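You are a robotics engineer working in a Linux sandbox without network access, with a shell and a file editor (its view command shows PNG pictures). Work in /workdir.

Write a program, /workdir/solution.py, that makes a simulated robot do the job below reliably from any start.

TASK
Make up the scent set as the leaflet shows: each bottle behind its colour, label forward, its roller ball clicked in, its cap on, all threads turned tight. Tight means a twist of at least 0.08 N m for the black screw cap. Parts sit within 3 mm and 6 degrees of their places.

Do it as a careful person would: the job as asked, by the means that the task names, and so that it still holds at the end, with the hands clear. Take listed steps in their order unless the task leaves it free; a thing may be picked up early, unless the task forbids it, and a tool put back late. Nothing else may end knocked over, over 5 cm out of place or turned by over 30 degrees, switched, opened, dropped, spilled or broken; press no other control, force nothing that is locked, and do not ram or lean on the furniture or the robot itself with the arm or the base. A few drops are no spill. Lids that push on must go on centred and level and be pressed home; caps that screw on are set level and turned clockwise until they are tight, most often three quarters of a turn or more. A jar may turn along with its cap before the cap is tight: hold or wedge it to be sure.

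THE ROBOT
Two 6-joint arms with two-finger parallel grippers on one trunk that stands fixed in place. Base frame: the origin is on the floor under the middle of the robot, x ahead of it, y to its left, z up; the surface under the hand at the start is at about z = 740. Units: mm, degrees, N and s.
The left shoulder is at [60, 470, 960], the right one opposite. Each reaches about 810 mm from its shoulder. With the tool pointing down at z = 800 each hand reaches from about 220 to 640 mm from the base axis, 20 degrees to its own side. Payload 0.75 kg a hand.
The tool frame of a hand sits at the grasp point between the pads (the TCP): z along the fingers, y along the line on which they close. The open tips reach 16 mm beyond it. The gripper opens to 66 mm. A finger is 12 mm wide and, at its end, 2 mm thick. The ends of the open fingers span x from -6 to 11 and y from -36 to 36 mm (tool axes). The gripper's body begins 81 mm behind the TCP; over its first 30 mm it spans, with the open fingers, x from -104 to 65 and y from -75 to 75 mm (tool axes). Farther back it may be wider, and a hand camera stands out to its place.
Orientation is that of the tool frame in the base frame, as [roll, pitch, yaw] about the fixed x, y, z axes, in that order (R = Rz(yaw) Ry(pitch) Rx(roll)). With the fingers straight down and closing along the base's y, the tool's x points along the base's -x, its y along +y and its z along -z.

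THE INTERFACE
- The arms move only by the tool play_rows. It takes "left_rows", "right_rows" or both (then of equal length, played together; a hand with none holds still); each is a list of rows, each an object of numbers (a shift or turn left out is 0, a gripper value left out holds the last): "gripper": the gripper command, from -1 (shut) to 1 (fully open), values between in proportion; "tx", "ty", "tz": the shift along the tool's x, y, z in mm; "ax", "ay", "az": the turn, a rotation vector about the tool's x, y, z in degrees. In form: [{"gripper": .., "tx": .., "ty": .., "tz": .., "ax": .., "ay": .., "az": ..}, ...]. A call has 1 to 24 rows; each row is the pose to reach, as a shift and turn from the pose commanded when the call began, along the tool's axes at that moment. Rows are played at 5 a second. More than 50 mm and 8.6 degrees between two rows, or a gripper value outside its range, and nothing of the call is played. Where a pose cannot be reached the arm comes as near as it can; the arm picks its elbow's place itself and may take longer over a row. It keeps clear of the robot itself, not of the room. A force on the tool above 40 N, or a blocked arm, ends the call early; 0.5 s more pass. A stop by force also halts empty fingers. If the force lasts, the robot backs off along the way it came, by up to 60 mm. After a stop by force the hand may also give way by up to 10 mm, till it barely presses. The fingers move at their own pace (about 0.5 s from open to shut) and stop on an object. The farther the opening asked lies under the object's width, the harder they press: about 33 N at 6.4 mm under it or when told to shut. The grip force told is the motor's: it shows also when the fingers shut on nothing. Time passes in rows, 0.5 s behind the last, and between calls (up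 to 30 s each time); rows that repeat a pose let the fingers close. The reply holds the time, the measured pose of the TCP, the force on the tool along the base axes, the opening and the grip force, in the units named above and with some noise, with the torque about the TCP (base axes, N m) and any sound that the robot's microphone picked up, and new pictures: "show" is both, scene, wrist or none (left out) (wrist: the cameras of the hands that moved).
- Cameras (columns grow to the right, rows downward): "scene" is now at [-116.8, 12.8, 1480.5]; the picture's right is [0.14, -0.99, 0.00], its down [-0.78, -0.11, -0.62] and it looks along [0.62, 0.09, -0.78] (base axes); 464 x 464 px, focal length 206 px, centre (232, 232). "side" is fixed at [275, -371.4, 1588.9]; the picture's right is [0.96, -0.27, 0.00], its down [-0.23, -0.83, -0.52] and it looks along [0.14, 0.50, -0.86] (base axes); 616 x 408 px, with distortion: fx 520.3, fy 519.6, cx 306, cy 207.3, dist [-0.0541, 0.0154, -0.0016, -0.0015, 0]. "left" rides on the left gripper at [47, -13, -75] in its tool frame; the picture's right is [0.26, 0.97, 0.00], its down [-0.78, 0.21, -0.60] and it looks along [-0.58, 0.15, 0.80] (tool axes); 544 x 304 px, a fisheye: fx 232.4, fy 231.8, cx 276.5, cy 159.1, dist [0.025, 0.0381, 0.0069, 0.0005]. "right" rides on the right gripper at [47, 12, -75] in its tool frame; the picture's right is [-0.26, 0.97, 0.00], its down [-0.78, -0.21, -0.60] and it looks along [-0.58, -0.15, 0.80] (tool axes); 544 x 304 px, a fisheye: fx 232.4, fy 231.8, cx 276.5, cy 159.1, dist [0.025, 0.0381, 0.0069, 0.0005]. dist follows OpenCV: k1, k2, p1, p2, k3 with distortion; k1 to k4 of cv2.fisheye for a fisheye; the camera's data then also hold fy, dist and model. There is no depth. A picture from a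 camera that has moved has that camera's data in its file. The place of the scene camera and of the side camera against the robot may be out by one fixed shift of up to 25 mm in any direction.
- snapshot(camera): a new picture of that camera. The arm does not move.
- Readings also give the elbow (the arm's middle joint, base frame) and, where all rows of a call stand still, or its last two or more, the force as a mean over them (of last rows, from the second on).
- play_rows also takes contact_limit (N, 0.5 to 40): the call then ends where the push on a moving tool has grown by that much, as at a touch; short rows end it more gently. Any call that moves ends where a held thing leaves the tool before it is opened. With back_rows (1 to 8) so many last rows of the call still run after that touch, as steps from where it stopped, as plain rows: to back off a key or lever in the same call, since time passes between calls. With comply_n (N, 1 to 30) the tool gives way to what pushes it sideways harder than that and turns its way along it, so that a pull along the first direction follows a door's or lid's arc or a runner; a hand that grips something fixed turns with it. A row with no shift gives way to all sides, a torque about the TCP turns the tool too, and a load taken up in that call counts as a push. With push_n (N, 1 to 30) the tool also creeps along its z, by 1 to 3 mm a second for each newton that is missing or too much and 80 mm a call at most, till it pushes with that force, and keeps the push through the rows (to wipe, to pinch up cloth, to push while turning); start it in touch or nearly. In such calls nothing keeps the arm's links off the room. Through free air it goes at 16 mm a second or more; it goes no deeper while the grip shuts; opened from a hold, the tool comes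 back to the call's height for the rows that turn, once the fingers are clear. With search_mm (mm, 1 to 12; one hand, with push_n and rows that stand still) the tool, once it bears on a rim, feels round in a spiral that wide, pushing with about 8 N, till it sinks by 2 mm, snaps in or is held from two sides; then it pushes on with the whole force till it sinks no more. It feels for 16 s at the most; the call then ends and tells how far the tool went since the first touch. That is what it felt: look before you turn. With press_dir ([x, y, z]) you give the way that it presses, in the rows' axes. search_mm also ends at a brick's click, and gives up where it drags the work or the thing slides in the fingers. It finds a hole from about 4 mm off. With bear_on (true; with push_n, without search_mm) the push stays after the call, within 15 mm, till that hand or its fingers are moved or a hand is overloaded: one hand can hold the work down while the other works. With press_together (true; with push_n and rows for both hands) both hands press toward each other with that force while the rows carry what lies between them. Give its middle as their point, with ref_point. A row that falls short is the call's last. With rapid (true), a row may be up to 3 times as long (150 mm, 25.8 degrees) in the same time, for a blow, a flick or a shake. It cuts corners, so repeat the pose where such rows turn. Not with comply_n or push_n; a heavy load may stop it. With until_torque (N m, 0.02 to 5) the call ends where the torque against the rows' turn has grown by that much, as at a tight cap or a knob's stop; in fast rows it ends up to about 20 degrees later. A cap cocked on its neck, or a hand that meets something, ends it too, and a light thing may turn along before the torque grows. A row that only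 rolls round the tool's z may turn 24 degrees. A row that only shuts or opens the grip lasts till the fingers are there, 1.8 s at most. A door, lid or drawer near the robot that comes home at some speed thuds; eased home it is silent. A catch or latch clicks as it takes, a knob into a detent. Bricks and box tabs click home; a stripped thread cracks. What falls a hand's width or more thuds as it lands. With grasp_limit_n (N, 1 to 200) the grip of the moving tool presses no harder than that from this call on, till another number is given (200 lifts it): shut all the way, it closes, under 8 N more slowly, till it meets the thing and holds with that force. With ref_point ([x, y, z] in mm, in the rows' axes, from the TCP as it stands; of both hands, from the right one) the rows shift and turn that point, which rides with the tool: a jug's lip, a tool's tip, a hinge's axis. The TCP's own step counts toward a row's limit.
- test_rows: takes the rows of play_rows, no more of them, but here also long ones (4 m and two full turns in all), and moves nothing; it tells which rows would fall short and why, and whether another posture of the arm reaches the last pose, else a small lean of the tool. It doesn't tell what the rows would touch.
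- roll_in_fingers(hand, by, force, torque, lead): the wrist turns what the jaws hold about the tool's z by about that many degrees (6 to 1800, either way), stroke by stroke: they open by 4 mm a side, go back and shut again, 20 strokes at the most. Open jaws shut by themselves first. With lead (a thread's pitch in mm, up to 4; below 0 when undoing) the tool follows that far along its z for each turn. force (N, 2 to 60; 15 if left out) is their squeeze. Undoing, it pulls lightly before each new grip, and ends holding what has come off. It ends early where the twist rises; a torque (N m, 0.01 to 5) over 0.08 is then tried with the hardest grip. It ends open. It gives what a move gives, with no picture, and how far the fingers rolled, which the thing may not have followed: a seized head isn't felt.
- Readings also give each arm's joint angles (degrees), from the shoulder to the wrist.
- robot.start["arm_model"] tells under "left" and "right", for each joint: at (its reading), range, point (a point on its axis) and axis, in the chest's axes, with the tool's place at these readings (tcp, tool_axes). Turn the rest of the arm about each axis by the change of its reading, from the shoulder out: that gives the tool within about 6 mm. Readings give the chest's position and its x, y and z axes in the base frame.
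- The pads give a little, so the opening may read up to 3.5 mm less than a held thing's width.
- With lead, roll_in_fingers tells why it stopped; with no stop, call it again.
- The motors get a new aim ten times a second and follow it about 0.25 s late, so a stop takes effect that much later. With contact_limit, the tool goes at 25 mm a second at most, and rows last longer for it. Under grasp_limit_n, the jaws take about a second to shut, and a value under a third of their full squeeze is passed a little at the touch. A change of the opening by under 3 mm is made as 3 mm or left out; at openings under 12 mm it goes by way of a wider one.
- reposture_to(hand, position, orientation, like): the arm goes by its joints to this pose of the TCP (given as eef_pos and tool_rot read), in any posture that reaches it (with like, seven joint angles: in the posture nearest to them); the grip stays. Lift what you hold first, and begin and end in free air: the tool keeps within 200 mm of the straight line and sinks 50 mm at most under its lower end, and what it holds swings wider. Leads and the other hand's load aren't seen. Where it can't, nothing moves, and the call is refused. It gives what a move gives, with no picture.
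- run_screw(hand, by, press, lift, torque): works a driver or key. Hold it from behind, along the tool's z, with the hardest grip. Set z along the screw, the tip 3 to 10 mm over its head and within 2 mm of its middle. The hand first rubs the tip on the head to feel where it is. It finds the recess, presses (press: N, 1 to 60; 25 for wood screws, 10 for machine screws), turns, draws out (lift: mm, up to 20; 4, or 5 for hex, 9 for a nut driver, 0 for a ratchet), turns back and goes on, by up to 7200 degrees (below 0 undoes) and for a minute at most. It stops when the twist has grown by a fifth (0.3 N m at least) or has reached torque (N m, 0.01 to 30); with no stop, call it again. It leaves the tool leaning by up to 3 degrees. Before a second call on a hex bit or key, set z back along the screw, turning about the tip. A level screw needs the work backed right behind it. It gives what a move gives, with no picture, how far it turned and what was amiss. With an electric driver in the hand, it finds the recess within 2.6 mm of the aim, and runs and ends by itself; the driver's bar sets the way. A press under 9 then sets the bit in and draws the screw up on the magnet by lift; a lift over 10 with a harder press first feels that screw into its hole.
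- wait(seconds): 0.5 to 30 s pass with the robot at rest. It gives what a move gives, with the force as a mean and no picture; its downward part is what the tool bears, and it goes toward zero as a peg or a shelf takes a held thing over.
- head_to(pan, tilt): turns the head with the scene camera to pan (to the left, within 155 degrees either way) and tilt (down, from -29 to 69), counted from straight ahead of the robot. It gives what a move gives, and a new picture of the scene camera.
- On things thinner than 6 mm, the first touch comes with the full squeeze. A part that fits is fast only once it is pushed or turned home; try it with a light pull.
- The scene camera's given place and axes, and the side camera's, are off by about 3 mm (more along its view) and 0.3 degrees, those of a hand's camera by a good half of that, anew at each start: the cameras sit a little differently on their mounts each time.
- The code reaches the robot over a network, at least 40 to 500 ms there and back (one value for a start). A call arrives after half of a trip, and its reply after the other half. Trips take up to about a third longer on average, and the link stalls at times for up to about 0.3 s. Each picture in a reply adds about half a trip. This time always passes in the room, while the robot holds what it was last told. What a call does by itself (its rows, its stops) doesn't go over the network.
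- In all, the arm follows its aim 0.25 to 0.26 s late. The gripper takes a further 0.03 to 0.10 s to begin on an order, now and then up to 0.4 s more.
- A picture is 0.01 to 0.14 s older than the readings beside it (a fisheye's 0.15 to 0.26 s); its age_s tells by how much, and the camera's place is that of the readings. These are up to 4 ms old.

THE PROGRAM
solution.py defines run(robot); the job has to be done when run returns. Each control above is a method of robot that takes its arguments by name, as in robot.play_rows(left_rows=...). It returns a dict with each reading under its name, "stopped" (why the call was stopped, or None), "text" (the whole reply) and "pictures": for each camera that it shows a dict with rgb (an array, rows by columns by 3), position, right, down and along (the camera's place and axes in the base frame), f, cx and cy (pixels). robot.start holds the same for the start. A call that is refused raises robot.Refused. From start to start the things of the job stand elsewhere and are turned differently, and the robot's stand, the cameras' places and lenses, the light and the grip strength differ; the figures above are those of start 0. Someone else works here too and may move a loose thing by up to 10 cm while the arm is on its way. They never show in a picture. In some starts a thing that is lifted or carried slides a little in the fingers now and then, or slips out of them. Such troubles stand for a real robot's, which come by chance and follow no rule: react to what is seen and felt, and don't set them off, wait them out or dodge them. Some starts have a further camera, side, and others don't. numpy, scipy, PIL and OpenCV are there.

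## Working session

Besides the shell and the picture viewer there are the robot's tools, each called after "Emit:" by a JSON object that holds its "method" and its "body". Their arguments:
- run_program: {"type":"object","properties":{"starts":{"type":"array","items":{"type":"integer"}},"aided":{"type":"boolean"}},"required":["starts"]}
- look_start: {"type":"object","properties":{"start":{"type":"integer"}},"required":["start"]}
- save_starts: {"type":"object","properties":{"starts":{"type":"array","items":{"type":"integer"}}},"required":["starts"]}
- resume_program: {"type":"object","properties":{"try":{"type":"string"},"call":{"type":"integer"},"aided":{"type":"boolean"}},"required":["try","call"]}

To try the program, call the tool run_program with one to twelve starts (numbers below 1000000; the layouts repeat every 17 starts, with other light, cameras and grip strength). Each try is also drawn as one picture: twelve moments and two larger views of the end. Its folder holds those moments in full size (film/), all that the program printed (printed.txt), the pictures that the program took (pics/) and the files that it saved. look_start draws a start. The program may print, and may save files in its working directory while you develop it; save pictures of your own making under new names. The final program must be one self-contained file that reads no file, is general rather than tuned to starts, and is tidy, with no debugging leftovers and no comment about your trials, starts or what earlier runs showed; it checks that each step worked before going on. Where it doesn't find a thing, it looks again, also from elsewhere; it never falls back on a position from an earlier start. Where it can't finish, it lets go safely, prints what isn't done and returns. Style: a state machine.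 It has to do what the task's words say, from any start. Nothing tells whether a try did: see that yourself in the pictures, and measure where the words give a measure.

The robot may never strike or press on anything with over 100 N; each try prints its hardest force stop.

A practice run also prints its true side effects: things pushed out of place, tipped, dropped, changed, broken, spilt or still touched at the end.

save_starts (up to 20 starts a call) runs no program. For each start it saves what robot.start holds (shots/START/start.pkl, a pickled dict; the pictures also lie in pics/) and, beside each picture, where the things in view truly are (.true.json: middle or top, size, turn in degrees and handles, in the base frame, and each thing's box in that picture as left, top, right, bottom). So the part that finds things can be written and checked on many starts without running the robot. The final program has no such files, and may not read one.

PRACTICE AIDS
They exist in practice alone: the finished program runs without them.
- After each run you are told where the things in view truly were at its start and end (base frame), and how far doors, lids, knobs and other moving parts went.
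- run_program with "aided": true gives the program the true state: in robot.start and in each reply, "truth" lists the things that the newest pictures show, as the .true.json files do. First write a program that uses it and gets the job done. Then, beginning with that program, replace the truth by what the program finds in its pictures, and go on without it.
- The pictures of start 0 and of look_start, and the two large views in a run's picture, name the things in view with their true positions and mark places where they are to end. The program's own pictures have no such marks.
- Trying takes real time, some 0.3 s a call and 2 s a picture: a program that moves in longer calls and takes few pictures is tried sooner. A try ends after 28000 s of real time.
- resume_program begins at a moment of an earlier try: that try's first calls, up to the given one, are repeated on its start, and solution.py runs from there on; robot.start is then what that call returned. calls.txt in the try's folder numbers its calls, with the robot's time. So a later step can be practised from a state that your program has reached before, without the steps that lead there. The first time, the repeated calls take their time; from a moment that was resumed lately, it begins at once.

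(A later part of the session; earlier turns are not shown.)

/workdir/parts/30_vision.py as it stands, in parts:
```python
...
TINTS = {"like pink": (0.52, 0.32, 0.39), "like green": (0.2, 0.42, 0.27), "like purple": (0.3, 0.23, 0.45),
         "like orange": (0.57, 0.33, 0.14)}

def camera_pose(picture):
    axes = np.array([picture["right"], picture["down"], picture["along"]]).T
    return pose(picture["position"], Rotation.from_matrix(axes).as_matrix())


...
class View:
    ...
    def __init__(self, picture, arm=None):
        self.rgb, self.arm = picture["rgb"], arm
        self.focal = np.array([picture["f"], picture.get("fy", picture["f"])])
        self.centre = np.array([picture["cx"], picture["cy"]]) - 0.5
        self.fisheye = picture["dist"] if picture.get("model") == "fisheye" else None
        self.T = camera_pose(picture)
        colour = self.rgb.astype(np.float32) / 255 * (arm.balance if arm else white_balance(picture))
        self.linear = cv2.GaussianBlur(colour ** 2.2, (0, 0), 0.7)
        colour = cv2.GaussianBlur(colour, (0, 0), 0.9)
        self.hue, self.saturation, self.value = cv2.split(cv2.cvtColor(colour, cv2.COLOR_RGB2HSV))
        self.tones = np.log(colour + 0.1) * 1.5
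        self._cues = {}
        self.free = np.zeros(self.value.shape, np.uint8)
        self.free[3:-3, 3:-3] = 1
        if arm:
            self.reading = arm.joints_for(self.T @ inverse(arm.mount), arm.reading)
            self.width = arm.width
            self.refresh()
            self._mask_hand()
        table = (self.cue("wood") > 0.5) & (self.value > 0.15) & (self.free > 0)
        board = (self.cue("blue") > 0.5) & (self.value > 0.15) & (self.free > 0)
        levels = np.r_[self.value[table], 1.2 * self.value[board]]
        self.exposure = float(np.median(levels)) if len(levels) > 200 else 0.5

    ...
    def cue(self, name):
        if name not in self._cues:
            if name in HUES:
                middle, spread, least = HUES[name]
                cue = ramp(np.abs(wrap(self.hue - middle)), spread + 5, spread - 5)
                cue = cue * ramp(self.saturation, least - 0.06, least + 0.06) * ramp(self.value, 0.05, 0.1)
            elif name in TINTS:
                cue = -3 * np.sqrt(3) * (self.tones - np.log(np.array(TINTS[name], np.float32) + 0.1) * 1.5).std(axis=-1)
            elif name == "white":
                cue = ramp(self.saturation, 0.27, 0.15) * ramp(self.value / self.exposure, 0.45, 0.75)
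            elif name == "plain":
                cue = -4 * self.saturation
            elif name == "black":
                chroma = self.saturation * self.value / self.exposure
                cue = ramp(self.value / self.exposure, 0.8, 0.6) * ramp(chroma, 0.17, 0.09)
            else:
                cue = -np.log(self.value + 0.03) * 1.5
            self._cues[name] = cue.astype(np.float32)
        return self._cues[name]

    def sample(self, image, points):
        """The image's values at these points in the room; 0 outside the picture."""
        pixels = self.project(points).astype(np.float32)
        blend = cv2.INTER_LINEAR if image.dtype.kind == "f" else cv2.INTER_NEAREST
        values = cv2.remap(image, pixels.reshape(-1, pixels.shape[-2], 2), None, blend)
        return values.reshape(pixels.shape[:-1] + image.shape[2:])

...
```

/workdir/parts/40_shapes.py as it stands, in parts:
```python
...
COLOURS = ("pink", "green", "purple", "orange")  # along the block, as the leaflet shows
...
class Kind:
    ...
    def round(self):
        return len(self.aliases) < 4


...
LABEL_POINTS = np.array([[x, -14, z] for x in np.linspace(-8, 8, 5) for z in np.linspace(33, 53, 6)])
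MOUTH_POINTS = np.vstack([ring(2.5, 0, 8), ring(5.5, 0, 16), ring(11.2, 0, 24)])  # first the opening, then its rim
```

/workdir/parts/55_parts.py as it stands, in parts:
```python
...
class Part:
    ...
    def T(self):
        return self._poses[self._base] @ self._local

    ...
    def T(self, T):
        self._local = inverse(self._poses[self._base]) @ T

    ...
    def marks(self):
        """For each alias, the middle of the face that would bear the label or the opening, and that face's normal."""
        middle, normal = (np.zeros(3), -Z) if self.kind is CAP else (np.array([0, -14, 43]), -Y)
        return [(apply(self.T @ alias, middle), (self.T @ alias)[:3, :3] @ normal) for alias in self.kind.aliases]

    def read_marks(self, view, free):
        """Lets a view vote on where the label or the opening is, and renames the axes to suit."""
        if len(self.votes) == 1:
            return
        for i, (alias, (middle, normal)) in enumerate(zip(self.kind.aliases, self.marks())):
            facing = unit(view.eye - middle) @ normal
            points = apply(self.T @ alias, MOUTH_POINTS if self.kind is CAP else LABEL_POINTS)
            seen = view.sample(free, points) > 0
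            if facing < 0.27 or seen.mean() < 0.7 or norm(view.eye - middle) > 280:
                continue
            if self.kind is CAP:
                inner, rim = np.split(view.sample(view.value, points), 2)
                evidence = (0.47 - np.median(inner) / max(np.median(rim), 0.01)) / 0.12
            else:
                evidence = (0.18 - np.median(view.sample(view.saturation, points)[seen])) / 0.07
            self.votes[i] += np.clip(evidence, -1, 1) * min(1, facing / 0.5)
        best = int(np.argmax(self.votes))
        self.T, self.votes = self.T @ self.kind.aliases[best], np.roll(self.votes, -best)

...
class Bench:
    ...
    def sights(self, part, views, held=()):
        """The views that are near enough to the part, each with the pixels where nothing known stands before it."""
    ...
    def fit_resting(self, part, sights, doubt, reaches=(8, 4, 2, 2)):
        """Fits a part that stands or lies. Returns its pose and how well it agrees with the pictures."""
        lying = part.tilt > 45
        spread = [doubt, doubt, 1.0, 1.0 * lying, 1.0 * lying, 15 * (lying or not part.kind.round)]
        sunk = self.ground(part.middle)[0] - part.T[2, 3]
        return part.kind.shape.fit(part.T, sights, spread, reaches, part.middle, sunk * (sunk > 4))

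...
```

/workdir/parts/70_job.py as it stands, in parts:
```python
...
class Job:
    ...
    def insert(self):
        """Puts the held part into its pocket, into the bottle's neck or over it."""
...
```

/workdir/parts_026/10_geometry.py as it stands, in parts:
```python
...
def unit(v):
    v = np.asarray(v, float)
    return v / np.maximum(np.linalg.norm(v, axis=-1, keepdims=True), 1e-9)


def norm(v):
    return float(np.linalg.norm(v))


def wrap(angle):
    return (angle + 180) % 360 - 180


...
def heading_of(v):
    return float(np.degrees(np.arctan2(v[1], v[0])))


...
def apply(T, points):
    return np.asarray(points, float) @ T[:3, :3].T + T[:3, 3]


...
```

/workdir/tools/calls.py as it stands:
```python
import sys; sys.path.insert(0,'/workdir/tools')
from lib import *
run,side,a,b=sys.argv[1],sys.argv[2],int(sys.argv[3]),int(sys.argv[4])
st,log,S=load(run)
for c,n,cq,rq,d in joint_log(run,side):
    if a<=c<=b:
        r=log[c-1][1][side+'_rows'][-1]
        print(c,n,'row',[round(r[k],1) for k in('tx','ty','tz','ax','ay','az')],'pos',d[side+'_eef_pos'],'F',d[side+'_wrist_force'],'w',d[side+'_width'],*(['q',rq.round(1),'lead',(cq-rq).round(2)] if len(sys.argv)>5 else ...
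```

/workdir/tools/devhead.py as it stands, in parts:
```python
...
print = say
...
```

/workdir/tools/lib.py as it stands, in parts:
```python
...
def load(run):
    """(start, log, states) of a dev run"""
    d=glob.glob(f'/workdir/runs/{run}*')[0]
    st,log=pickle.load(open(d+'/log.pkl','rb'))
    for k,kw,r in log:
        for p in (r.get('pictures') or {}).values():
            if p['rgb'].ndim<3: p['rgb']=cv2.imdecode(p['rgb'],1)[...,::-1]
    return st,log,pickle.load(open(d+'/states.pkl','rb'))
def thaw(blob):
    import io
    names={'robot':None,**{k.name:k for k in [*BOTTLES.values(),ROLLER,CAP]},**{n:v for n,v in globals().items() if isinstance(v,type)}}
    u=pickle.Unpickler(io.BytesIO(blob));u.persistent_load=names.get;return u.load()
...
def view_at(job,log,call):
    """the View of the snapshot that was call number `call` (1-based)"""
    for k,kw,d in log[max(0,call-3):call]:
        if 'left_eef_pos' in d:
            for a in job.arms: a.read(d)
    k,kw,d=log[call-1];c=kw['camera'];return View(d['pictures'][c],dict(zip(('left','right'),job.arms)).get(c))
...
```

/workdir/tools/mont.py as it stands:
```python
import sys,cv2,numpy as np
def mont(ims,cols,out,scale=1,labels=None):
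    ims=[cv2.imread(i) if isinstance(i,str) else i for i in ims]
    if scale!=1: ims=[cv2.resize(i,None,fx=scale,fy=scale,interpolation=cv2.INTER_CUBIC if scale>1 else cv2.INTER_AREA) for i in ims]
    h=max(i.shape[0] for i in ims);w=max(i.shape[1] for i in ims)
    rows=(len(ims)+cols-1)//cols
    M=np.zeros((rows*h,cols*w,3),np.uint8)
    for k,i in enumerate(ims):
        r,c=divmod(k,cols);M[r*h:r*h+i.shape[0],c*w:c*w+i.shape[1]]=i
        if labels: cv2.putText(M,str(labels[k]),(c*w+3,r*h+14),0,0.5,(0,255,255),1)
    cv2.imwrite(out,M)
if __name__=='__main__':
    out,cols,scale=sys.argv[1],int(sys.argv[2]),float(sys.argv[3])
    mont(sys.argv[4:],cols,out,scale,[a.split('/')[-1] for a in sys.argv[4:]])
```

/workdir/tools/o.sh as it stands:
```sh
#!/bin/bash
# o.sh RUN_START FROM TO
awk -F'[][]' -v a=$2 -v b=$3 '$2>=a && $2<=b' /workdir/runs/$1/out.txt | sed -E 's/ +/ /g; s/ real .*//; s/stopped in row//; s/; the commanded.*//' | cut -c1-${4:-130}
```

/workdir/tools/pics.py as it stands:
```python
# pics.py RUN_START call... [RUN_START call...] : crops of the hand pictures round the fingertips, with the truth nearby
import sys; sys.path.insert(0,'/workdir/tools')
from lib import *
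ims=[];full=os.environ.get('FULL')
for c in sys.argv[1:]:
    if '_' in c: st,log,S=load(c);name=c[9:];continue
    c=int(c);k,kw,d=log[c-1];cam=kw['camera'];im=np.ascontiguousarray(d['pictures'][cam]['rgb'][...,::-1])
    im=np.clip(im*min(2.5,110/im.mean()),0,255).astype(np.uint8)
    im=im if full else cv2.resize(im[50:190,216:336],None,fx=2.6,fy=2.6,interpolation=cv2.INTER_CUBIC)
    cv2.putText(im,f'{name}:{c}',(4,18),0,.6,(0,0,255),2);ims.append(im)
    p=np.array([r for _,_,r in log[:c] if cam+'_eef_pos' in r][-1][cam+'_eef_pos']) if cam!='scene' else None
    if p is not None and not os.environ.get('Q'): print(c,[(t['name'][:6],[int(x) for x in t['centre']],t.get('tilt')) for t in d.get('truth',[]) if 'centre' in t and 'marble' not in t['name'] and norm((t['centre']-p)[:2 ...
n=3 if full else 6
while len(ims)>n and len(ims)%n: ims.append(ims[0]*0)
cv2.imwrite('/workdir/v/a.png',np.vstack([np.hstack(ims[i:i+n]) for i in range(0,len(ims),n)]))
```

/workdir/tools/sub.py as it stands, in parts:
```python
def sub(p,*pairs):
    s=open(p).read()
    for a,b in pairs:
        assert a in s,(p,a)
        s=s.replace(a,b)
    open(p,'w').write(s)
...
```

```bash
cd /workdir && FULL=1 python3 tools/pics.py 029_start187 117 119 121 029_start203 134 141 154 163 165 180 2>&1 | cut -c1-200 | tail -12; python3 tools/calls.py 029_start203 left 108 181 | cut -c1-140 | head -64
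```

```text
117 [('green ', [500, 266, 790], 0)]
119 [('green ', [500, 266, 790], 0)]
121 [('green ', [500, 266, 790], 0)]
134 [('green ', [349, 39, 754], 90)]
141 [('green ', [443, 10, 793], 91)]
154 []
163 [('green ', [442, 64, 804], 178)]
165 [('green ', [445, 61, 791], 180)]
180 [('green ', [447, 59, 790], 180)]
108 2 row [-3.8, 2.7, 18.6, -1.3, -1.2, 0.4] pos [560.2, 300.1, 850.8] F [4.3, -1.6, 3.5] w 40.0
109 6 row [-1.0, -0.3, 38.8, 0.1, -0.2, -0.0] pos [561.2, 300.2, 813.9] F [3.1, -0.8, 3.8] w 40.0
110 2 row [4.1, -1.6, -10.8, 0.7, 0.8, 0.0] pos [560.8, 299.8, 813.8] F [2.1, -0.8, -0.2] w 27.0
111 5 row [2.6, -2.8, -38.1, 0.7, 0.8, -0.1] pos [560.4, 299.7, 841.3] F [1.4, -0.7, -7.2] w 15.2
112 24 row [139.0, 306.1, -16.2, 1.1, 3.0, 165.1] pos [348.9, 43.2, 853.0] F [11.2, -17.2, -3.7] w 15.4
113 7 row [19.5, -81.0, -3.1, 0.5, -0.2, 41.2] pos [272.9, 6.7, 855.6] F [-3.0, 6.9, 0.2] w 0.0
114 2 row [-0.5, 0.2, -3.6, -0.6, -0.4, -0.0] pos [274.3, 5.7, 854.7] F [6.7, -14.9, -1.5] w 0.0
115 2 row [-1.0, 1.4, 0.9, -0.4, -0.4, -0.0] pos [275.4, 4.8, 853.9] F [6.8, -14.8, -1.0] w 14.1
116 5 row [-4.3, 1.9, -54.2, -0.7, -1.4, -0.2] pos [273.5, 5.8, 900.4] F [0.5, -0.3, -7.3] w 14.1
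117 10 row [22.9, 10.8, 22.9, 4.6, -8.6, 34.0] pos [285.0, 23.1, 882.0] F [8.6, -16.3, -2.6] w 65.9
119 21 row [-28.7, -16.2, 15.7, -20.4, 1.4, -117.9] pos [256.1, 7.9, 880.6] F [-3.8, 11.4, 0.3] w 65.9
121 22 row [-72.3, 44.1, -47.7, 28.3, -4.0, 131.7] pos [318.9, 46.2, 928.8] F [5.8, -8.6, -2.4] w 65.9
123 19 row [-43.1, -61.3, 14.8, -18.6, 0.3, -72.2] pos [248.2, 62.6, 929.1] F [6.2, -12.5, -0.7] w 65.9
125 20 row [-43.3, -60.3, 22.6, -19.9, 0.7, -72.3] pos [212.8, -3.0, 924.5] F [-2.7, 15.5, -1.6] w 65.9
127 24 row [-107.3, 32.4, 136.7, 24.6, 5.3, 93.9] pos [345.6, 45.7, 825.5] F [-0.2, 0.6, 4.3] w 65.9
128 5 row [12.3, 20.6, 6.6, -0.1, -2.6, 11.6] pos [365.0, 56.5, 815.4] F [2.7, -2.7, 4.0] w 65.9
130 24 row [-51.1, 5.6, 10.6, -28.5, 11.0, -139.9] pos [363.0, 7.0, 816.4] F [-13.0, 20.6, 1.4] w 65.9
131 7 row [4.9, 0.7, -4.8, -0.3, -6.7, -38.6] pos [359.0, 2.9, 820.1] F [-4.0, 8.3, 2.5] w 65.9
133 22 row [-28.5, -13.0, 7.9, 8.3, 15.6, 90.2] pos [372.5, 31.0, 806.7] F [9.7, -14.3, -5.5] w 39.8
135 2 row [-2.1, -0.1, 12.8, -0.4, 1.1, 0.3] pos [375.1, 30.4, 807.2] F [-11.2, 15.6, 1.1] w 39.8
136 6 row [5.5, 1.7, 47.9, -0.8, 0.6, -0.1] pos [372.0, 30.5, 763.5] F [2.7, -2.9, 3.5] w 39.8
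137 4 row [-1.4, -3.8, -11.0, 0.6, -0.4, 0.4] pos [370.2, 30.9, 763.7] F [-5.0, 7.1, -0.2] w 39.8
138 2 row [-1.5, 0.7, -0.2, 0.1, -0.1, -0.2] pos [370.1, 31.0, 763.7] F [-3.1, 4.1, 0.1] w 27.0
139 5 row [-0.7, -2.7, -39.2, 0.8, -1.0, -0.1] pos [372.0, 30.1, 792.6] F [5.5, -6.4, -7.3] w 27.0
140 16 row [-66.8, 13.8, 0.6, 8.9, 0.6, -98.1] pos [440.2, 28.9, 804.0] F [-13.6, 15.3, 1.3] w 27.0
142 5 row [-0.6, 2.6, 21.7, -0.3, -2.9, 1.1] pos [441.8, 27.6, 785.6] F [-9.8, 12.8, 5.9] w 27.0
144 2 row [-0.0, -1.9, -12.5, 2.1, 2.3, -0.0] pos [440.5, 29.0, 782.6] F [17.1, -19.2, -3.4] w 27.0
145 2 row [-1.4, 1.4, 7.0, -0.4, -0.5, -0.1] pos [440.2, 29.9, 782.9] F [-11.5, 12.8, 0.0] w 27.0
146 2 row [-1.5, -1.9, 6.5, -1.6, 1.1, -0.0] pos [442.0, 28.6, 781.4] F [-14.6, 16.5, 2.7] w 27.0
147 5 row [-3.4, 4.5, 9.4, -0.8, -1.0, 0.0] pos [442.2, 28.4, 781.1] F [-1.0, 0.6, 7.1] w 27.0
148 2 row [5.2, -3.7, -14.8, 1.1, 1.2, -0.0] pos [442.2, 28.4, 781.2] F [4.4, -4.8, -1.8] w 27.0
149 2 row [0.0, -0.0, -0.1, -0.0, -0.0, 0.0] pos [442.2, 29.3, 781.2] F [5.9, -5.4, -0.4] w 41.0
150 5 row [0.9, -5.2, -55.4, 0.7, 0.4, -0.3] pos [443.3, 35.0, 824.7] F [8.8, -10.9, -5.6] w 41.0
151 24 row [-17.9, 14.8, 8.0, 36.3, 17.7, 141.9] pos [429.6, 51.1, 819.0] F [13.9, -9.9, -7.0] w 41.0
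152 7 row [7.4, 14.6, -11.0, -3.3, -5.5, 34.2] pos [437.7, 67.6, 819.9] F [11.6, -9.5, -6.5] w 41.0
153 2 row [14.0, 4.5, 16.9, -0.0, 0.4, -0.3] pos [442.9, 66.7, 808.8] F [-9.7, 7.1, 5.6] w 41.0
155 2 row [4.9, -4.3, 5.9, 0.1, -1.2, -0.4] pos [443.5, 64.3, 805.5] F [2.1, -1.7, 3.8] w 41.0
156 6 row [-7.9, -0.1, 39.7, -0.2, -0.5, 0.3] pos [440.7, 35.9, 777.1] F [-9.7, 8.8, 5.4] w 41.0
157 2 row [-1.2, 2.2, -5.9, -0.3, -0.2, -0.0] pos [441.9, 35.6, 778.4] F [8.0, -6.2, -2.1] w 41.0
158 4 row [6.7, -2.6, 4.5, 0.9, 0.1, -0.6] pos [441.8, 38.4, 776.2] F [-8.8, 5.7, 3.5] w 41.0
159 2 row [-5.7, 1.7, -4.1, -0.4, -0.3, 0.3] pos [441.2, 38.6, 776.3] F [-4.8, 3.9, 0.9] w 27.0
160 5 row [-22.0, -0.8, -24.5, 0.1, -0.1, 0.0] pos [440.2, 38.9, 801.6] F [11.2, -9.4, -9.7] w 27.0
161 24 row [6.3, 0.8, -34.7, 4.0, -1.4, -143.9] pos [440.4, 67.1, 823.9] F [13.3, -7.9, -8.2] w 27.0
162 7 row [-0.5, 0.6, -8.7, 0.4, 0.8, -35.9] pos [439.6, 74.1, 828.4] F [8.9, -6.7, -9.4] w 27.0
164 5 row [-23.9, 2.9, 23.1, -0.0, -0.1, -0.2] pos [442.0, 72.4, 814.6] F [-3.0, 3.4, 7.2] w 27.0
166 4 row [-0.8, -1.5, 2.2, 0.2, -0.2, -0.0] pos [442.9, 71.3, 814.3] F [-8.9, 6.8, 11.5] w 27.0
167 2 row [-2.2, -0.6, -0.6, -0.5, 0.4, -0.8] pos [443.1, 71.4, 814.2] F [-8.1, 4.6, 10.2] w 27.0
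168 2 row [-1.5, -0.1, 0.3, -0.2, 0.1, -0.3] pos [443.9, 71.7, 814.4] F [-9.0, 6.1, 11.8] w 27.0
169 2 row [7.0, 0.5, -3.4, 1.1, -0.2, 0.2] pos [445.1, 70.3, 814.4] F [7.1, -3.1, 3.5] w 27.0
170 4 row [-1.1, 2.7, 0.2, -0.5, -0.1, 1.5] pos [443.9, 70.4, 814.3] F [6.9, -4.1, 1.2] w 27.0
171 2 row [-9.4, -1.1, 3.9, -1.1, 0.3, -1.5] pos [443.6, 72.0, 814.2] F [-8.5, 6.7, 13.6] w 27.0
172 2 row [-1.2, -0.2, 0.5, -0.3, 0.1, -0.1] pos [443.9, 72.2, 814.2] F [-8.1, 6.1, 15.3] w 27.0
173 2 row [-1.1, 0.0, 0.4, -0.2, 0.1, -0.4] pos [444.4, 72.5, 814.0] F [-6.7, 5.7, 15.3] w 27.0
174 5 row [-6.7, 2.1, 6.1, -0.3, -0.4, -0.8] pos [445.6, 71.1, 813.6] F [-10.6, 7.4, 21.7] w 27.0
175 2 row [20.7, -6.4, -11.9, 1.4, 1.9, 0.9] pos [445.9, 70.7, 814.0] F [4.6, -1.6, 2.8] w 27.0
176 2 row [0.6, -0.3, 0.0, 0.0, -0.1, -0.0] pos [445.7, 71.0, 813.6] F [-3.9, 1.6, 2.4] w 41.0
177 5 row [3.1, -0.4, -51.4, 0.2, 0.1, 0.6] pos [445.3, 107.9, 838.8] F [11.5, -7.1, -8.1] w 41.0
178 2 row [13.6, -2.9, -7.9, 0.3, 0.3, 0.7] pos [445.4, 108.4, 851.0] F [1.2, -1.3, -7.3] w 41.0
179 16 row [23.8, 13.1, 49.2, -30.8, -48.0, 90.7] pos [435.0, 54.2, 849.3] F [-9.9, 14.1, 0.4] w 41.0
181 16 row [-33.0, 65.5, -67.2, 22.9, -3.7, 93.2] pos [454.1, 118.2, 912.7] F [15.0, -12.1, -1.3] w 65.9
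```

View /workdir/v/a.png

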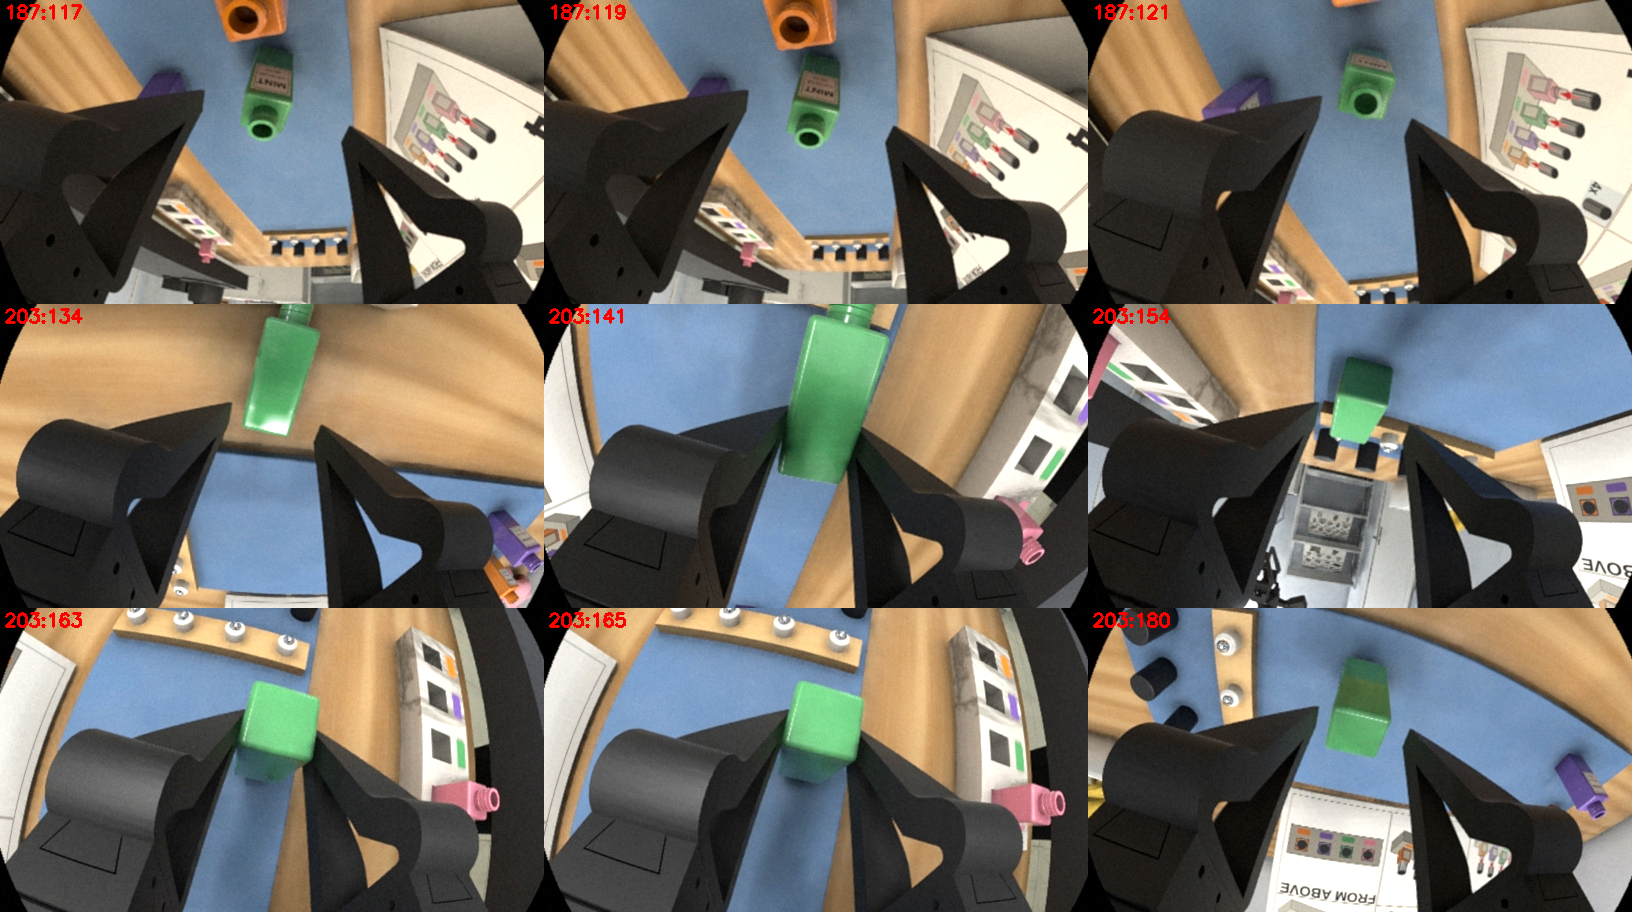

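```bash
cd /workdir && cat > tools/mk_label.py <<'E'
# dataset of bottle faces, rectified, with whether they bear the label
import sys; sys.path.insert(0,'/workdir/tools')
from lib import *
import builtins
out=[]
xs,zs=np.meshgrid(np.arange(-14,14.1,1),np.arange(62,-.1,-1));GRID=np.stack([xs,0*xs-14,zs],-1)
for d in sorted(sum([glob.glob(f'/workdir/runs/{r}_*') for r in sys.argv[1:]],[])):
    run=os.path.basename(d)
    try: st,log,S=load(run)
    except Exception: continue
    for (a,name,blob),(b,_,after) in zip(S,S[1:]):
        if name not in('take_stock','examine','fetch'): continue
        job=thaw(after if name=='take_stock' else blob)
        if name!='take_stock' and job.part.kind.round: continue
        for c in range(a+1,b+1):
            k,kw,r=log[c-1]
            if k!='snapshot': continue
            v=view_at(job,log,c)
            for part in job.bench.loose:
                if part.kind.round or name!='take_stock' and part is not job.part: continue
                t=[t for t in r.get('truth',[]) if t['name'].startswith(part.kind.cue)]
                s=job.bench.sights(part,[v])
                if not t or not s or t[0].get('tilt',0)>5 or norm(t[0]['centre']-part.middle)>12: continue
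                if name!='take_stock': part.T,_=job.bench.fit_resting(part,s,5.0,(12,6,3,2))
                yaw=t[0].get('turn',t[0].get('turn_deg',t[0].get('yaw')))
                for alias,(m,n) in zip(part.kind.aliases,part.marks()):
                    facing=unit(v.eye-m)@n;T=part.T@alias
                    seen=v.sample(s[0][1],apply(T,LABEL_POINTS))>0
                    if facing<0.27 or seen.mean()<0.7 or norm(v.eye-m)>280: continue
                    out.append(dict(run=run,call=c,colour=part.kind.cue,facing=facing,dist=norm(v.eye-m),label=abs(wrap(heading_of(T[:3,0])-yaw))<45,
                        tones=v.sample(v.tones,apply(T,GRID)),free=v.sample(s[0][1],apply(T,GRID))))
pickle.dump(out,open('/workdir/v/label.pkl','wb'));print(len(out),Counter((o['colour'],o['label']) for o in out))
E
python3 - <<'E'
import pickle
st,log=pickle.load(open('/workdir/runs/029_start187/log.pkl','rb'));print(st['truth'][1])
E
python3 tools/mk_label.py 026 028 029 2>&1 | tail -3
```

```text
{'name': 'pink scent bottle', 'centre': [420.0, 325.0, 790.0], 'size': [28.0, 28.0, 75.0], 'yaw': -96.0, 'tilt': 0, 'foot_top_z': [753.0, 828.0]}
425 Counter({('orange', False): 73, ('green', False): 70, ('pink', False): 66, ('purple', False): 59, ('orange', True): 45, ('purple', True): 41, ('pink', True): 40, ('green', True): 31})
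```

```bash
cd /workdir && cat > tools/t_label.py <<'E'
import sys; sys.path.insert(0,'/workdir/tools')
from lib import *
D=pickle.load(open('/workdir/v/label.pkl','rb'))
rows=[]
for c in COLOURS:
  for lab in (True,False):
    ims=[];F=[]
    for o in D:
        if o['colour']!=c or o['label']!=lab: continue
        rgb=np.exp(o['tones']/1.5)-0.1
        ims.append(np.clip(rgb[...,::-1]*300,0,255).astype(np.uint8))
        reg=(slice(9,30),slice(6,23));ok=o['free'][reg]>0
        hsv=cv2.cvtColor(np.clip(rgb,0,1).astype(np.float32),cv2.COLOR_RGB2HSV)[reg][ok]
        t=o['tones'][reg][ok];lg=np.log(np.clip(rgb[reg][ok],0.01,1));ch=np.median(lg-lg.mean(1,keepdims=True),0)
        tint=np.log(TINTS['like '+c]);tint-=tint.mean()
        g=o['tones'].mean(-1);hp=np.abs(g-cv2.GaussianBlur(g,(0,0),2.5))[reg][ok]
        F.append([np.median(hsv[:,1]),ch@tint/(tint@tint),np.mean(hp),ch[0]-ch[2],ch[1]])
    F=np.array(F)
    print(c,lab,*[np.percentile(F[:,i],[0,10,50,90,100]).round(3) for i in range(5)])
    ims=ims[::max(1,len(ims)//26)][:26];ims+=[ims[0]*0]*(26-len(ims));rows.append(np.hstack(ims))
cv2.imwrite('/workdir/v/a.png',cv2.resize(np.vstack(rows),None,fx=2,fy=2))
E
python3 tools/t_label.py
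```

```text
pink True [0.01 0.02 0.05 0.06 0.06] [-0.    0.02  0.05  0.08  0.08] [0.02 0.02 0.03 0.09 0.11] [-0.01  0.01  0.05  0.06  0.07] [-0.01 -0.01 -0.    0.    0.01]
pink False [0.32 0.34 0.36 0.38 0.39] [0.77 0.83 0.91 0.97 1.03] [0.   0.01 0.01 0.01 0.01] [0.14 0.18 0.22 0.26 0.38] [-0.26 -0.23 -0.22 -0.21 -0.17]
green True [0.02 0.03 0.07 0.14 0.22] [-0.18 -0.12  0.02  0.04  0.09] [0.03 0.03 0.06 0.08 0.09] [-0.14 -0.11 -0.06  0.15  0.25] [-0.03 -0.02 -0.01  0.    0.01]
green False [0.38 0.43 0.46 0.5  0.52] [0.49 0.72 0.81 0.92 0.97] [0.01 0.01 0.01 0.02 0.03] [-0.53 -0.48 -0.42 -0.29  0.3 ] [0.2  0.25 0.28 0.32 0.35]
purple True [0.01 0.02 0.03 0.05 0.06] [-0.06 -0.05 -0.02  0.01  0.03] [0.02 0.03 0.03 0.08 0.09] [-0.02 -0.01  0.03  0.05  0.06] [-0.01 -0.01 -0.    0.01  0.01]
purple False [0.39 0.44 0.47 0.5  0.52] [0.71 0.89 0.94 1.03 1.09] [0.   0.01 0.01 0.01 0.02] [-0.54 -0.5  -0.48 -0.45 -0.19] [-0.38 -0.31 -0.25 -0.23 -0.21]
orange True [0.02 0.03 0.04 0.05 0.21] [-0.04 -0.02  0.01  0.03  0.16] [0.01 0.03 0.04 0.05 0.07] [-0.04 -0.03  0.01  0.05  0.24] [-0.03 -0.02 -0.01  0.    0.01]
orange False [0.34 0.45 0.7  0.76 0.85] [0.28 0.41 0.86 1.03 1.4 ] [0.01 0.01 0.01 0.02 0.02] [0.41 0.6  1.21 1.44 1.93] [-0.09 -0.07  0.06  0.11  0.27]
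```

View /workdir/v/a.png

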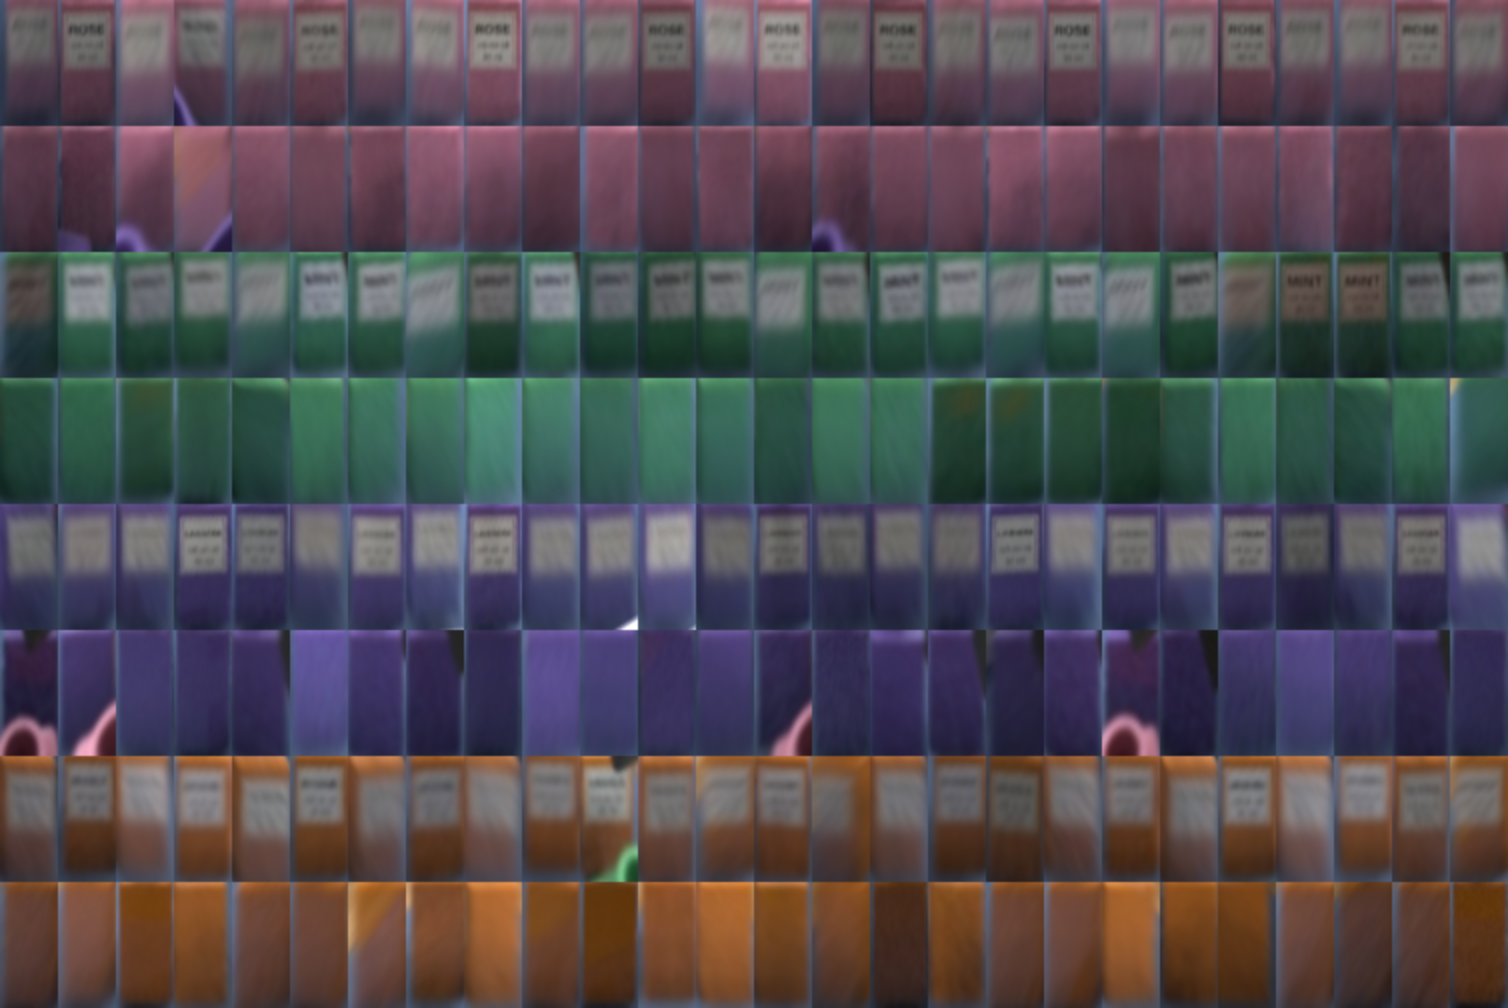

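```bash
cd /workdir && cat > tools/t_label2.py <<'E'
import sys; sys.path.insert(0,'/workdir/tools')
from lib import *
D=pickle.load(open('/workdir/v/label.pkl','rb'))
for c in COLOURS:
  for lab in (True,False):
    F=[]
    for o in D:
        if o['colour']!=c or o['label']!=lab: continue
        reg=(slice(9,30),slice(6,23));ok=o['free'][reg]>0
        tint=np.log(np.array(TINTS['like '+c])+0.1)*1.5;tint-=tint.mean()
        t=np.median(o['tones'][reg][ok],0);low=np.median(o['tones'][37:45,6:23].reshape(-1,3),0)
        F.append([t@tint/(tint@tint),(t-low)[np.argmin(tint)]])
    F=np.array(F)
    print(c,lab,*[np.percentile(F[:,i],[0,5,50,95,100]).round(3) for i in range(2)])
E
python3 tools/t_label2.py; tools/o.sh 029_start194 228 290 | grep -vE "block|choose" | cut -c1-120 | head -60
```

```text
pink True [-0.    0.01  0.06  0.1   0.12] [0.4  0.48 0.6  0.7  0.72]
pink False [0.68 0.73 0.83 0.92 0.95] [0.03 0.07 0.15 0.27 0.35]
green True [-0.18 -0.15  0.03  0.07  0.12] [0.58 0.74 1.09 1.22 1.24]
green False [0.4  0.56 0.74 0.84 0.88] [0.04 0.06 0.11 0.24 0.43]
purple True [-0.06 -0.06 -0.01  0.02  0.03] [0.65 0.67 0.8  1.03 1.12]
purple False [0.65 0.76 0.89 0.95 0.97] [-0.02  0.01  0.07  0.13  0.15]
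orange True [-0.03 -0.02  0.01  0.06  0.15] [0.24 0.4  0.96 1.33 1.47]
orange False [0.3  0.39 0.8  0.99 1.09] [-0.48 -0.3   0.01  0.11  0.16]
[229] dipped [4.67 1.65 0.62] 11.4 11
[231] held 0.77 0.77 [-0.03 0. -0.04 -0. 0.15 -0.01]
[240] dipped [ 1. 2.35 -1.38] 8.9 11
[242] held 0.52 0.77 [-2.55 -0.01 -0.83 -0.03 -9.89 -0.01]
[251] dipped [-1.34 2.31 0.91] 10.5 20
[253] held 0.68 0.68 [ 0.05 -0.01 -0.02 -0.03 0.19 0. ]
[254] dipped [ 0.17 0.85 -0.12] 10.9 21
[254] Trouble in insert: the roller ball does not go into its place
[254] == recover pink t=379
[255] == insert pink t=381
[257] held 0.77 0.77 [ 0.06 -0.07 0.01 0.07 0.38 0.07]
[257] stack pink bottle 0.82 [-1.36 0.12 0. ]
[259] held 0.68 0.68 [ 0.02 -0.02 0. 0.05 0.09 0.04]
[268] dipped [-0.51 2.38 0.17] 8.5 19
[270] held 0.77 0.77 [ 0.01 0.02 0.05 0.03 -0.08 -0. ]
[273] dipped [-0.81 -0.09 -0.16] 7.1 19
[275] held 0.64 0.64 [-0.03 0.08 -0.03 -0.01 -0.02 -0.04]
[283] dipped [ 0.8 -0.05 -6.58] 1.9 20
[286] == click_roller pink t=417
[288] stack roller ball 1.0 [-0.69 -0.36 -0.91]
```

```bash
cd /workdir && python3 - <<'E'
import sys; sys.path.insert(0,'tools')
from sub import *
sub('parts/55_parts.py',("""                evidence = (0.18 - np.median(view.sample(view.saturation, points)[seen])) / 0.07
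""","""                tint = chroma_of(tones_of(TINTS["like " + self.kind.cue]))
                face = np.median(view.sample(view.tones, points)[seen], axis=0)
                foot = np.median(view.sample(view.tones, apply(self.T @ alias, BARE_POINTS)), axis=0)
                evidence = 0.65 + 2 * (face - foot)[np.argmin(tint)] - 5 * face @ tint / (tint @ tint)  # a label is pale and grey
"""))
sub('parts/40_shapes.py',("MOUTH_POINTS =","BARE_POINTS = np.array([[x, -14, z] for x in np.linspace(-8, 8, 5) for z in (18, 21, 24)])\nMOUTH_POINTS ="))
sub('parts/30_vision.py',("def camera_pose(picture):",'''def tones_of(colour):
    return np.log(np.asarray(colour, np.float32) + 0.1) * 1.5


def chroma_of(tones):
    return tones - tones.mean(axis=-1, keepdims=True)


def camera_pose(picture):'''),("np.log(colour + 0.1) * 1.5\n        self._cues","tones_of(colour)\n        self._cues"),
("-3 * np.sqrt(3) * (self.tones - np.log(np.array(TINTS[name], np.float32) + 0.1) * 1.5).std(axis=-1)","-3 * np.linalg.norm(chroma_of(self.tones - tones_of(TINTS[name])), axis=-1)"))
E
tools/o.sh 029_start194 205 229 | grep -vE "choose" | cut -c1-120 | head -14;  tools/o.sh 029_start194 296 460 | grep -E "dipped|took|stack|Trouble|HEARD" | cut -c1-100 | head -50; python3 tools/calls.py 029_start194 right 218 241 q | cut -d' ' -f1,2,10- | cut -c1-170
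```

```text
[211] took roller ball right 14.4 [-3.19 -0.04 29.4 ] [-1.91 -0. 26.69]
[212] == insert pink t=320
[218] held 0.87 0.87 [ 0.09 -0.18 -0.2 0.09 0.54 0.07]
[218] block 0.89 [ 0.52 0. 0.06 0. -0. 0.25]
[218] stack pink bottle 0.98 [-0.79 -0.99 0. ]
[220] held 0.83 0.83 [ 0.1 -0.11 -0.07 0.07 0.31 0.04]
[229] dipped [4.67 1.65 0.62] 11.4 11
[296] HEARD snap
[300] stack roller ball 1.0 [-0.24 0.23 -1.21]
[307] took roller ball right 14.4 [-6. -0. 26.16] [-4.69 -0. 25.79]
[310] stack green bottle 1.0 [-0.99 0.05 0. ]
[315] dipped [ 0.77 -1.2 -5.71] 6.3 23
[321] stack roller ball 0.97 [-0.56 -0.4 -0.67]
[325] took 14.4 [ 1.35 -0.02 26.14] [64.83 42.02 67.11 1.15 71.64 45.04]
[328] HEARD snap
[332] stack roller ball 1.0 [-0.61 0.05 -1.5 ]
[339] took roller ball right 14.4 [-4.18 0.04 24.6 ] [-4.69 -0. 25.79]
[343] stack purple bottle 0.96 [-0.9 -0.72 -0. ]
[346] dipped [-0.8 0.63 0.17] 12.9 26
[350] dipped [-0.05 -0.69 0.16] 10.5 26
[353] dipped [ 0.92 0.28 -0.09] 13.1 26
[356] dipped [-0.42 2.04 -0.13] 11.2 25
[356] Trouble in insert: the roller ball does not go into its place
[359] stack purple bottle 0.94 [-0.84 0.03 -0. ]
[364] dipped [-1.11 -0.2 -0.14] 12.4 26
[367] dipped [-0.22 0.16 0.25] 12.0 25
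[370] dipped [ 1.05 0.01 -0.32] 12.1 25
[378] dipped [ 0.27 -1.59 0.37] 13.8 25
[378] Trouble in insert: the roller ball does not go into its place
[381] stack purple bottle 0.93 [-0.91 0.01 -0. ]
[384] dipped [0.48 2.46 0.19] 12.9 25
[391] dipped [0.08 2.86 0.07] 12.2 25
[395] dipped [-0.77 0.91 -0.06] 10.8 25
[400] dipped [ 1.44 -0.51 -0.07] 13.5 25
[400] Trouble in insert: the roller ball does not go into its place
[422] took roller ball right 14.4 [10.71 0.08 25.05] [ 9.82 0. 25.14]
[425] stack purple bottle 0.97 [-1.04 -0.62 -0. ]
[429] dipped [ 0.92 -0.71 -6.71] 5.0 35
[434] stack roller ball 1.0 [-0.48 0.05 -1.01]
[440] took 14.4 [ 0.76 0.22 26.53] [62.14 33.13 83.24 0.62 65.39 45.27]
[444] HEARD snap
[448] stack roller ball 1.0 [-0.62 -0.08 -2.28]
[456] took roller ball right 14.4 [-5.46 0.05 25.77] [-4.69 0. 25.79]
[459] stack orange bottle 0.98 [-0.83 -1.15 0. ]
219 4 pos [275.0, 54.2, 856.2] F [-3.8, -7.7, 6.9] w 14.4 q [ 65.4  43.2  63.5   7.1  64.9 151.3] lead [ 0.47 -4.39 -0.24 -0.91 -0.37  0.53]
221 4 pos [274.9, 53.2, 856.2] F [1.2, 0.9, -6.9] w 14.4 q [ 65.4  43.1  63.5   7.1  65.1 151.2] lead [ 0.56 -6.66  0.02 -0.66 -0.75  0.36]
222 4 pos [273.6, 57.6, 858.3] F [7.1, 12.5, -4.6] w 14.4 q [ 65.7  43.4  62.7   7.1  65.1 151.3] lead [ 0.29 -7.08  0.88 -0.59 -0.94  0.14]
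223 2 pos [274.3, 56.8, 858.5] F [-2.5, -5.6, -1.0] w 14.4 q [ 65.7  43.4  62.5   6.8  65.4 151.5] lead [-0.2  -5.62  0.26 -0.33 -0.34 -0.02]
224 4 pos [277.1, 56.8, 858.6] F [4.2, 11.1, -0.9] w 14.4 q [ 65.4  43.4  62.6   6.9  65.1 151.5] lead [-0.   -5.58  0.1  -0.64  0.2   0.18]
225 2 pos [275.7, 55.6, 858.3] F [1.6, 4.1, -0.8] w 14.4 q [ 65.5  43.4  62.7   6.8  65.5 151.5] lead [ 0.47 -5.53  0.02 -0.54  0.02  0.25]
226 4 pos [275.7, 56.0, 858.2] F [5.4, 12.4, 0.5] w 14.4 q [ 65.5  43.4  62.6   6.8  65.4 151.3] lead [ 0.53 -5.61  0.13 -0.71 -0.3   0.34]
227 4 pos [273.5, 55.1, 858.3] F [-4.3, -10.0, -1.8] w 14.4 q [ 65.7  43.4  62.6   6.7  65.9 151.4] lead [ 0.32 -5.56  0.16 -0.47 -0.48  0.11]
228 4 pos [278.4, 55.3, 858.7] F [0.3, 1.4, -1.8] w 14.4 q [ 65.3  43.4  62.4   6.8  65.5 151.1] lead [ 0.3  -5.64  0.25 -0.71 -0.54  0.51]
229 5 pos [278.9, 56.3, 855.2] F [-6.1, -13.2, 11.4] w 14.4 q [ 65.2  44.1  61.8   6.8  65.7 151.1] lead [ 0.27 -3.73  0.72 -0.67 -0.61  0.18]
230 3 pos [276.0, 55.3, 861.3] F [9.7, 20.2, -2.8] w 14.4 q [ 65.6  43.1  62.6   6.5  65.7 151.6] lead [ 0.57 -6.6   0.34 -0.75 -0.42  0.49]
232 2 pos [275.7, 55.9, 861.7] F [4.6, 9.5, 1.0] w 14.4 q [ 65.6  43.   62.7   6.6  65.5 151.4] lead [ 0.6  -5.45  0.01 -0.63 -0.19  0.41]
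233 4 pos [276.4, 55.6, 862.1] F [-2.2, -6.6, -0.6] w 14.4 q [ 65.5  43.1  62.4   6.8  65.9 151.1] lead [ 0.77 -5.67  0.44 -0.78 -0.47  0.63]
234 4 pos [274.9, 56.6, 856.9] F [-3.5, -8.4, 2.2] w 14.4 q [ 65.6  43.7  62.3   6.8  65.6 150.9] lead [ 0.57 -4.8   0.23 -0.63 -0.23  0.45]
235 2 pos [274.9, 56.7, 859.0] F [2.7, 5.4, -6.8] w 14.4 q [ 65.6  43.6  62.1   6.8  66.  150.9] lead [ 0.38 -6.96  0.33 -0.57 -0.21  0.22]
236 4 pos [273.8, 55.3, 858.9] F [-3.1, -7.0, -2.7] w 14.4 q [ 65.7  43.5  62.3   6.7  66.2 150.8] lead [ 0.32 -5.6  -0.11 -0.54 -0.29  0.4 ]
237 4 pos [273.2, 55.9, 859.1] F [-2.7, -5.8, -3.3] w 14.4 q [ 65.8  43.5  62.2   6.6  66.2 150.8] lead [-0.02 -5.76  0.22 -0.46 -0.95  0.21]
238 4 pos [273.6, 55.8, 857.5] F [5.5, 11.0, -1.6] w 14.4 q [ 65.8  43.5  62.5   6.6  65.7 150.9] lead [-0.04 -5.75 -0.18 -0.52 -0.49  0.2 ]
239 4 pos [275.3, 56.3, 862.6] F [5.2, 12.8, -5.1] w 14.4 q [ 65.6  42.9  62.6   6.7  65.6 150.8] lead [ 0.13 -6.53  0.04 -0.68 -0.33  0.34]
240 5 pos [275.3, 57.3, 853.8] F [-6.1, -13.8, 8.9] w 14.4 q [ 65.6  44.2  61.8   6.7  65.7 150.8] lead [ 0.24 -4.2   0.85 -0.55 -0.6   0.26]
241 2 pos [274.4, 56.4, 859.6] F [4.6, 10.6, -5.8] w 14.4 q [ 65.5  43.6  61.9   7.2  66.3 150.6] lead [ 0.16 -6.96  0.94 -0.74 -0.79  0.22]
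```

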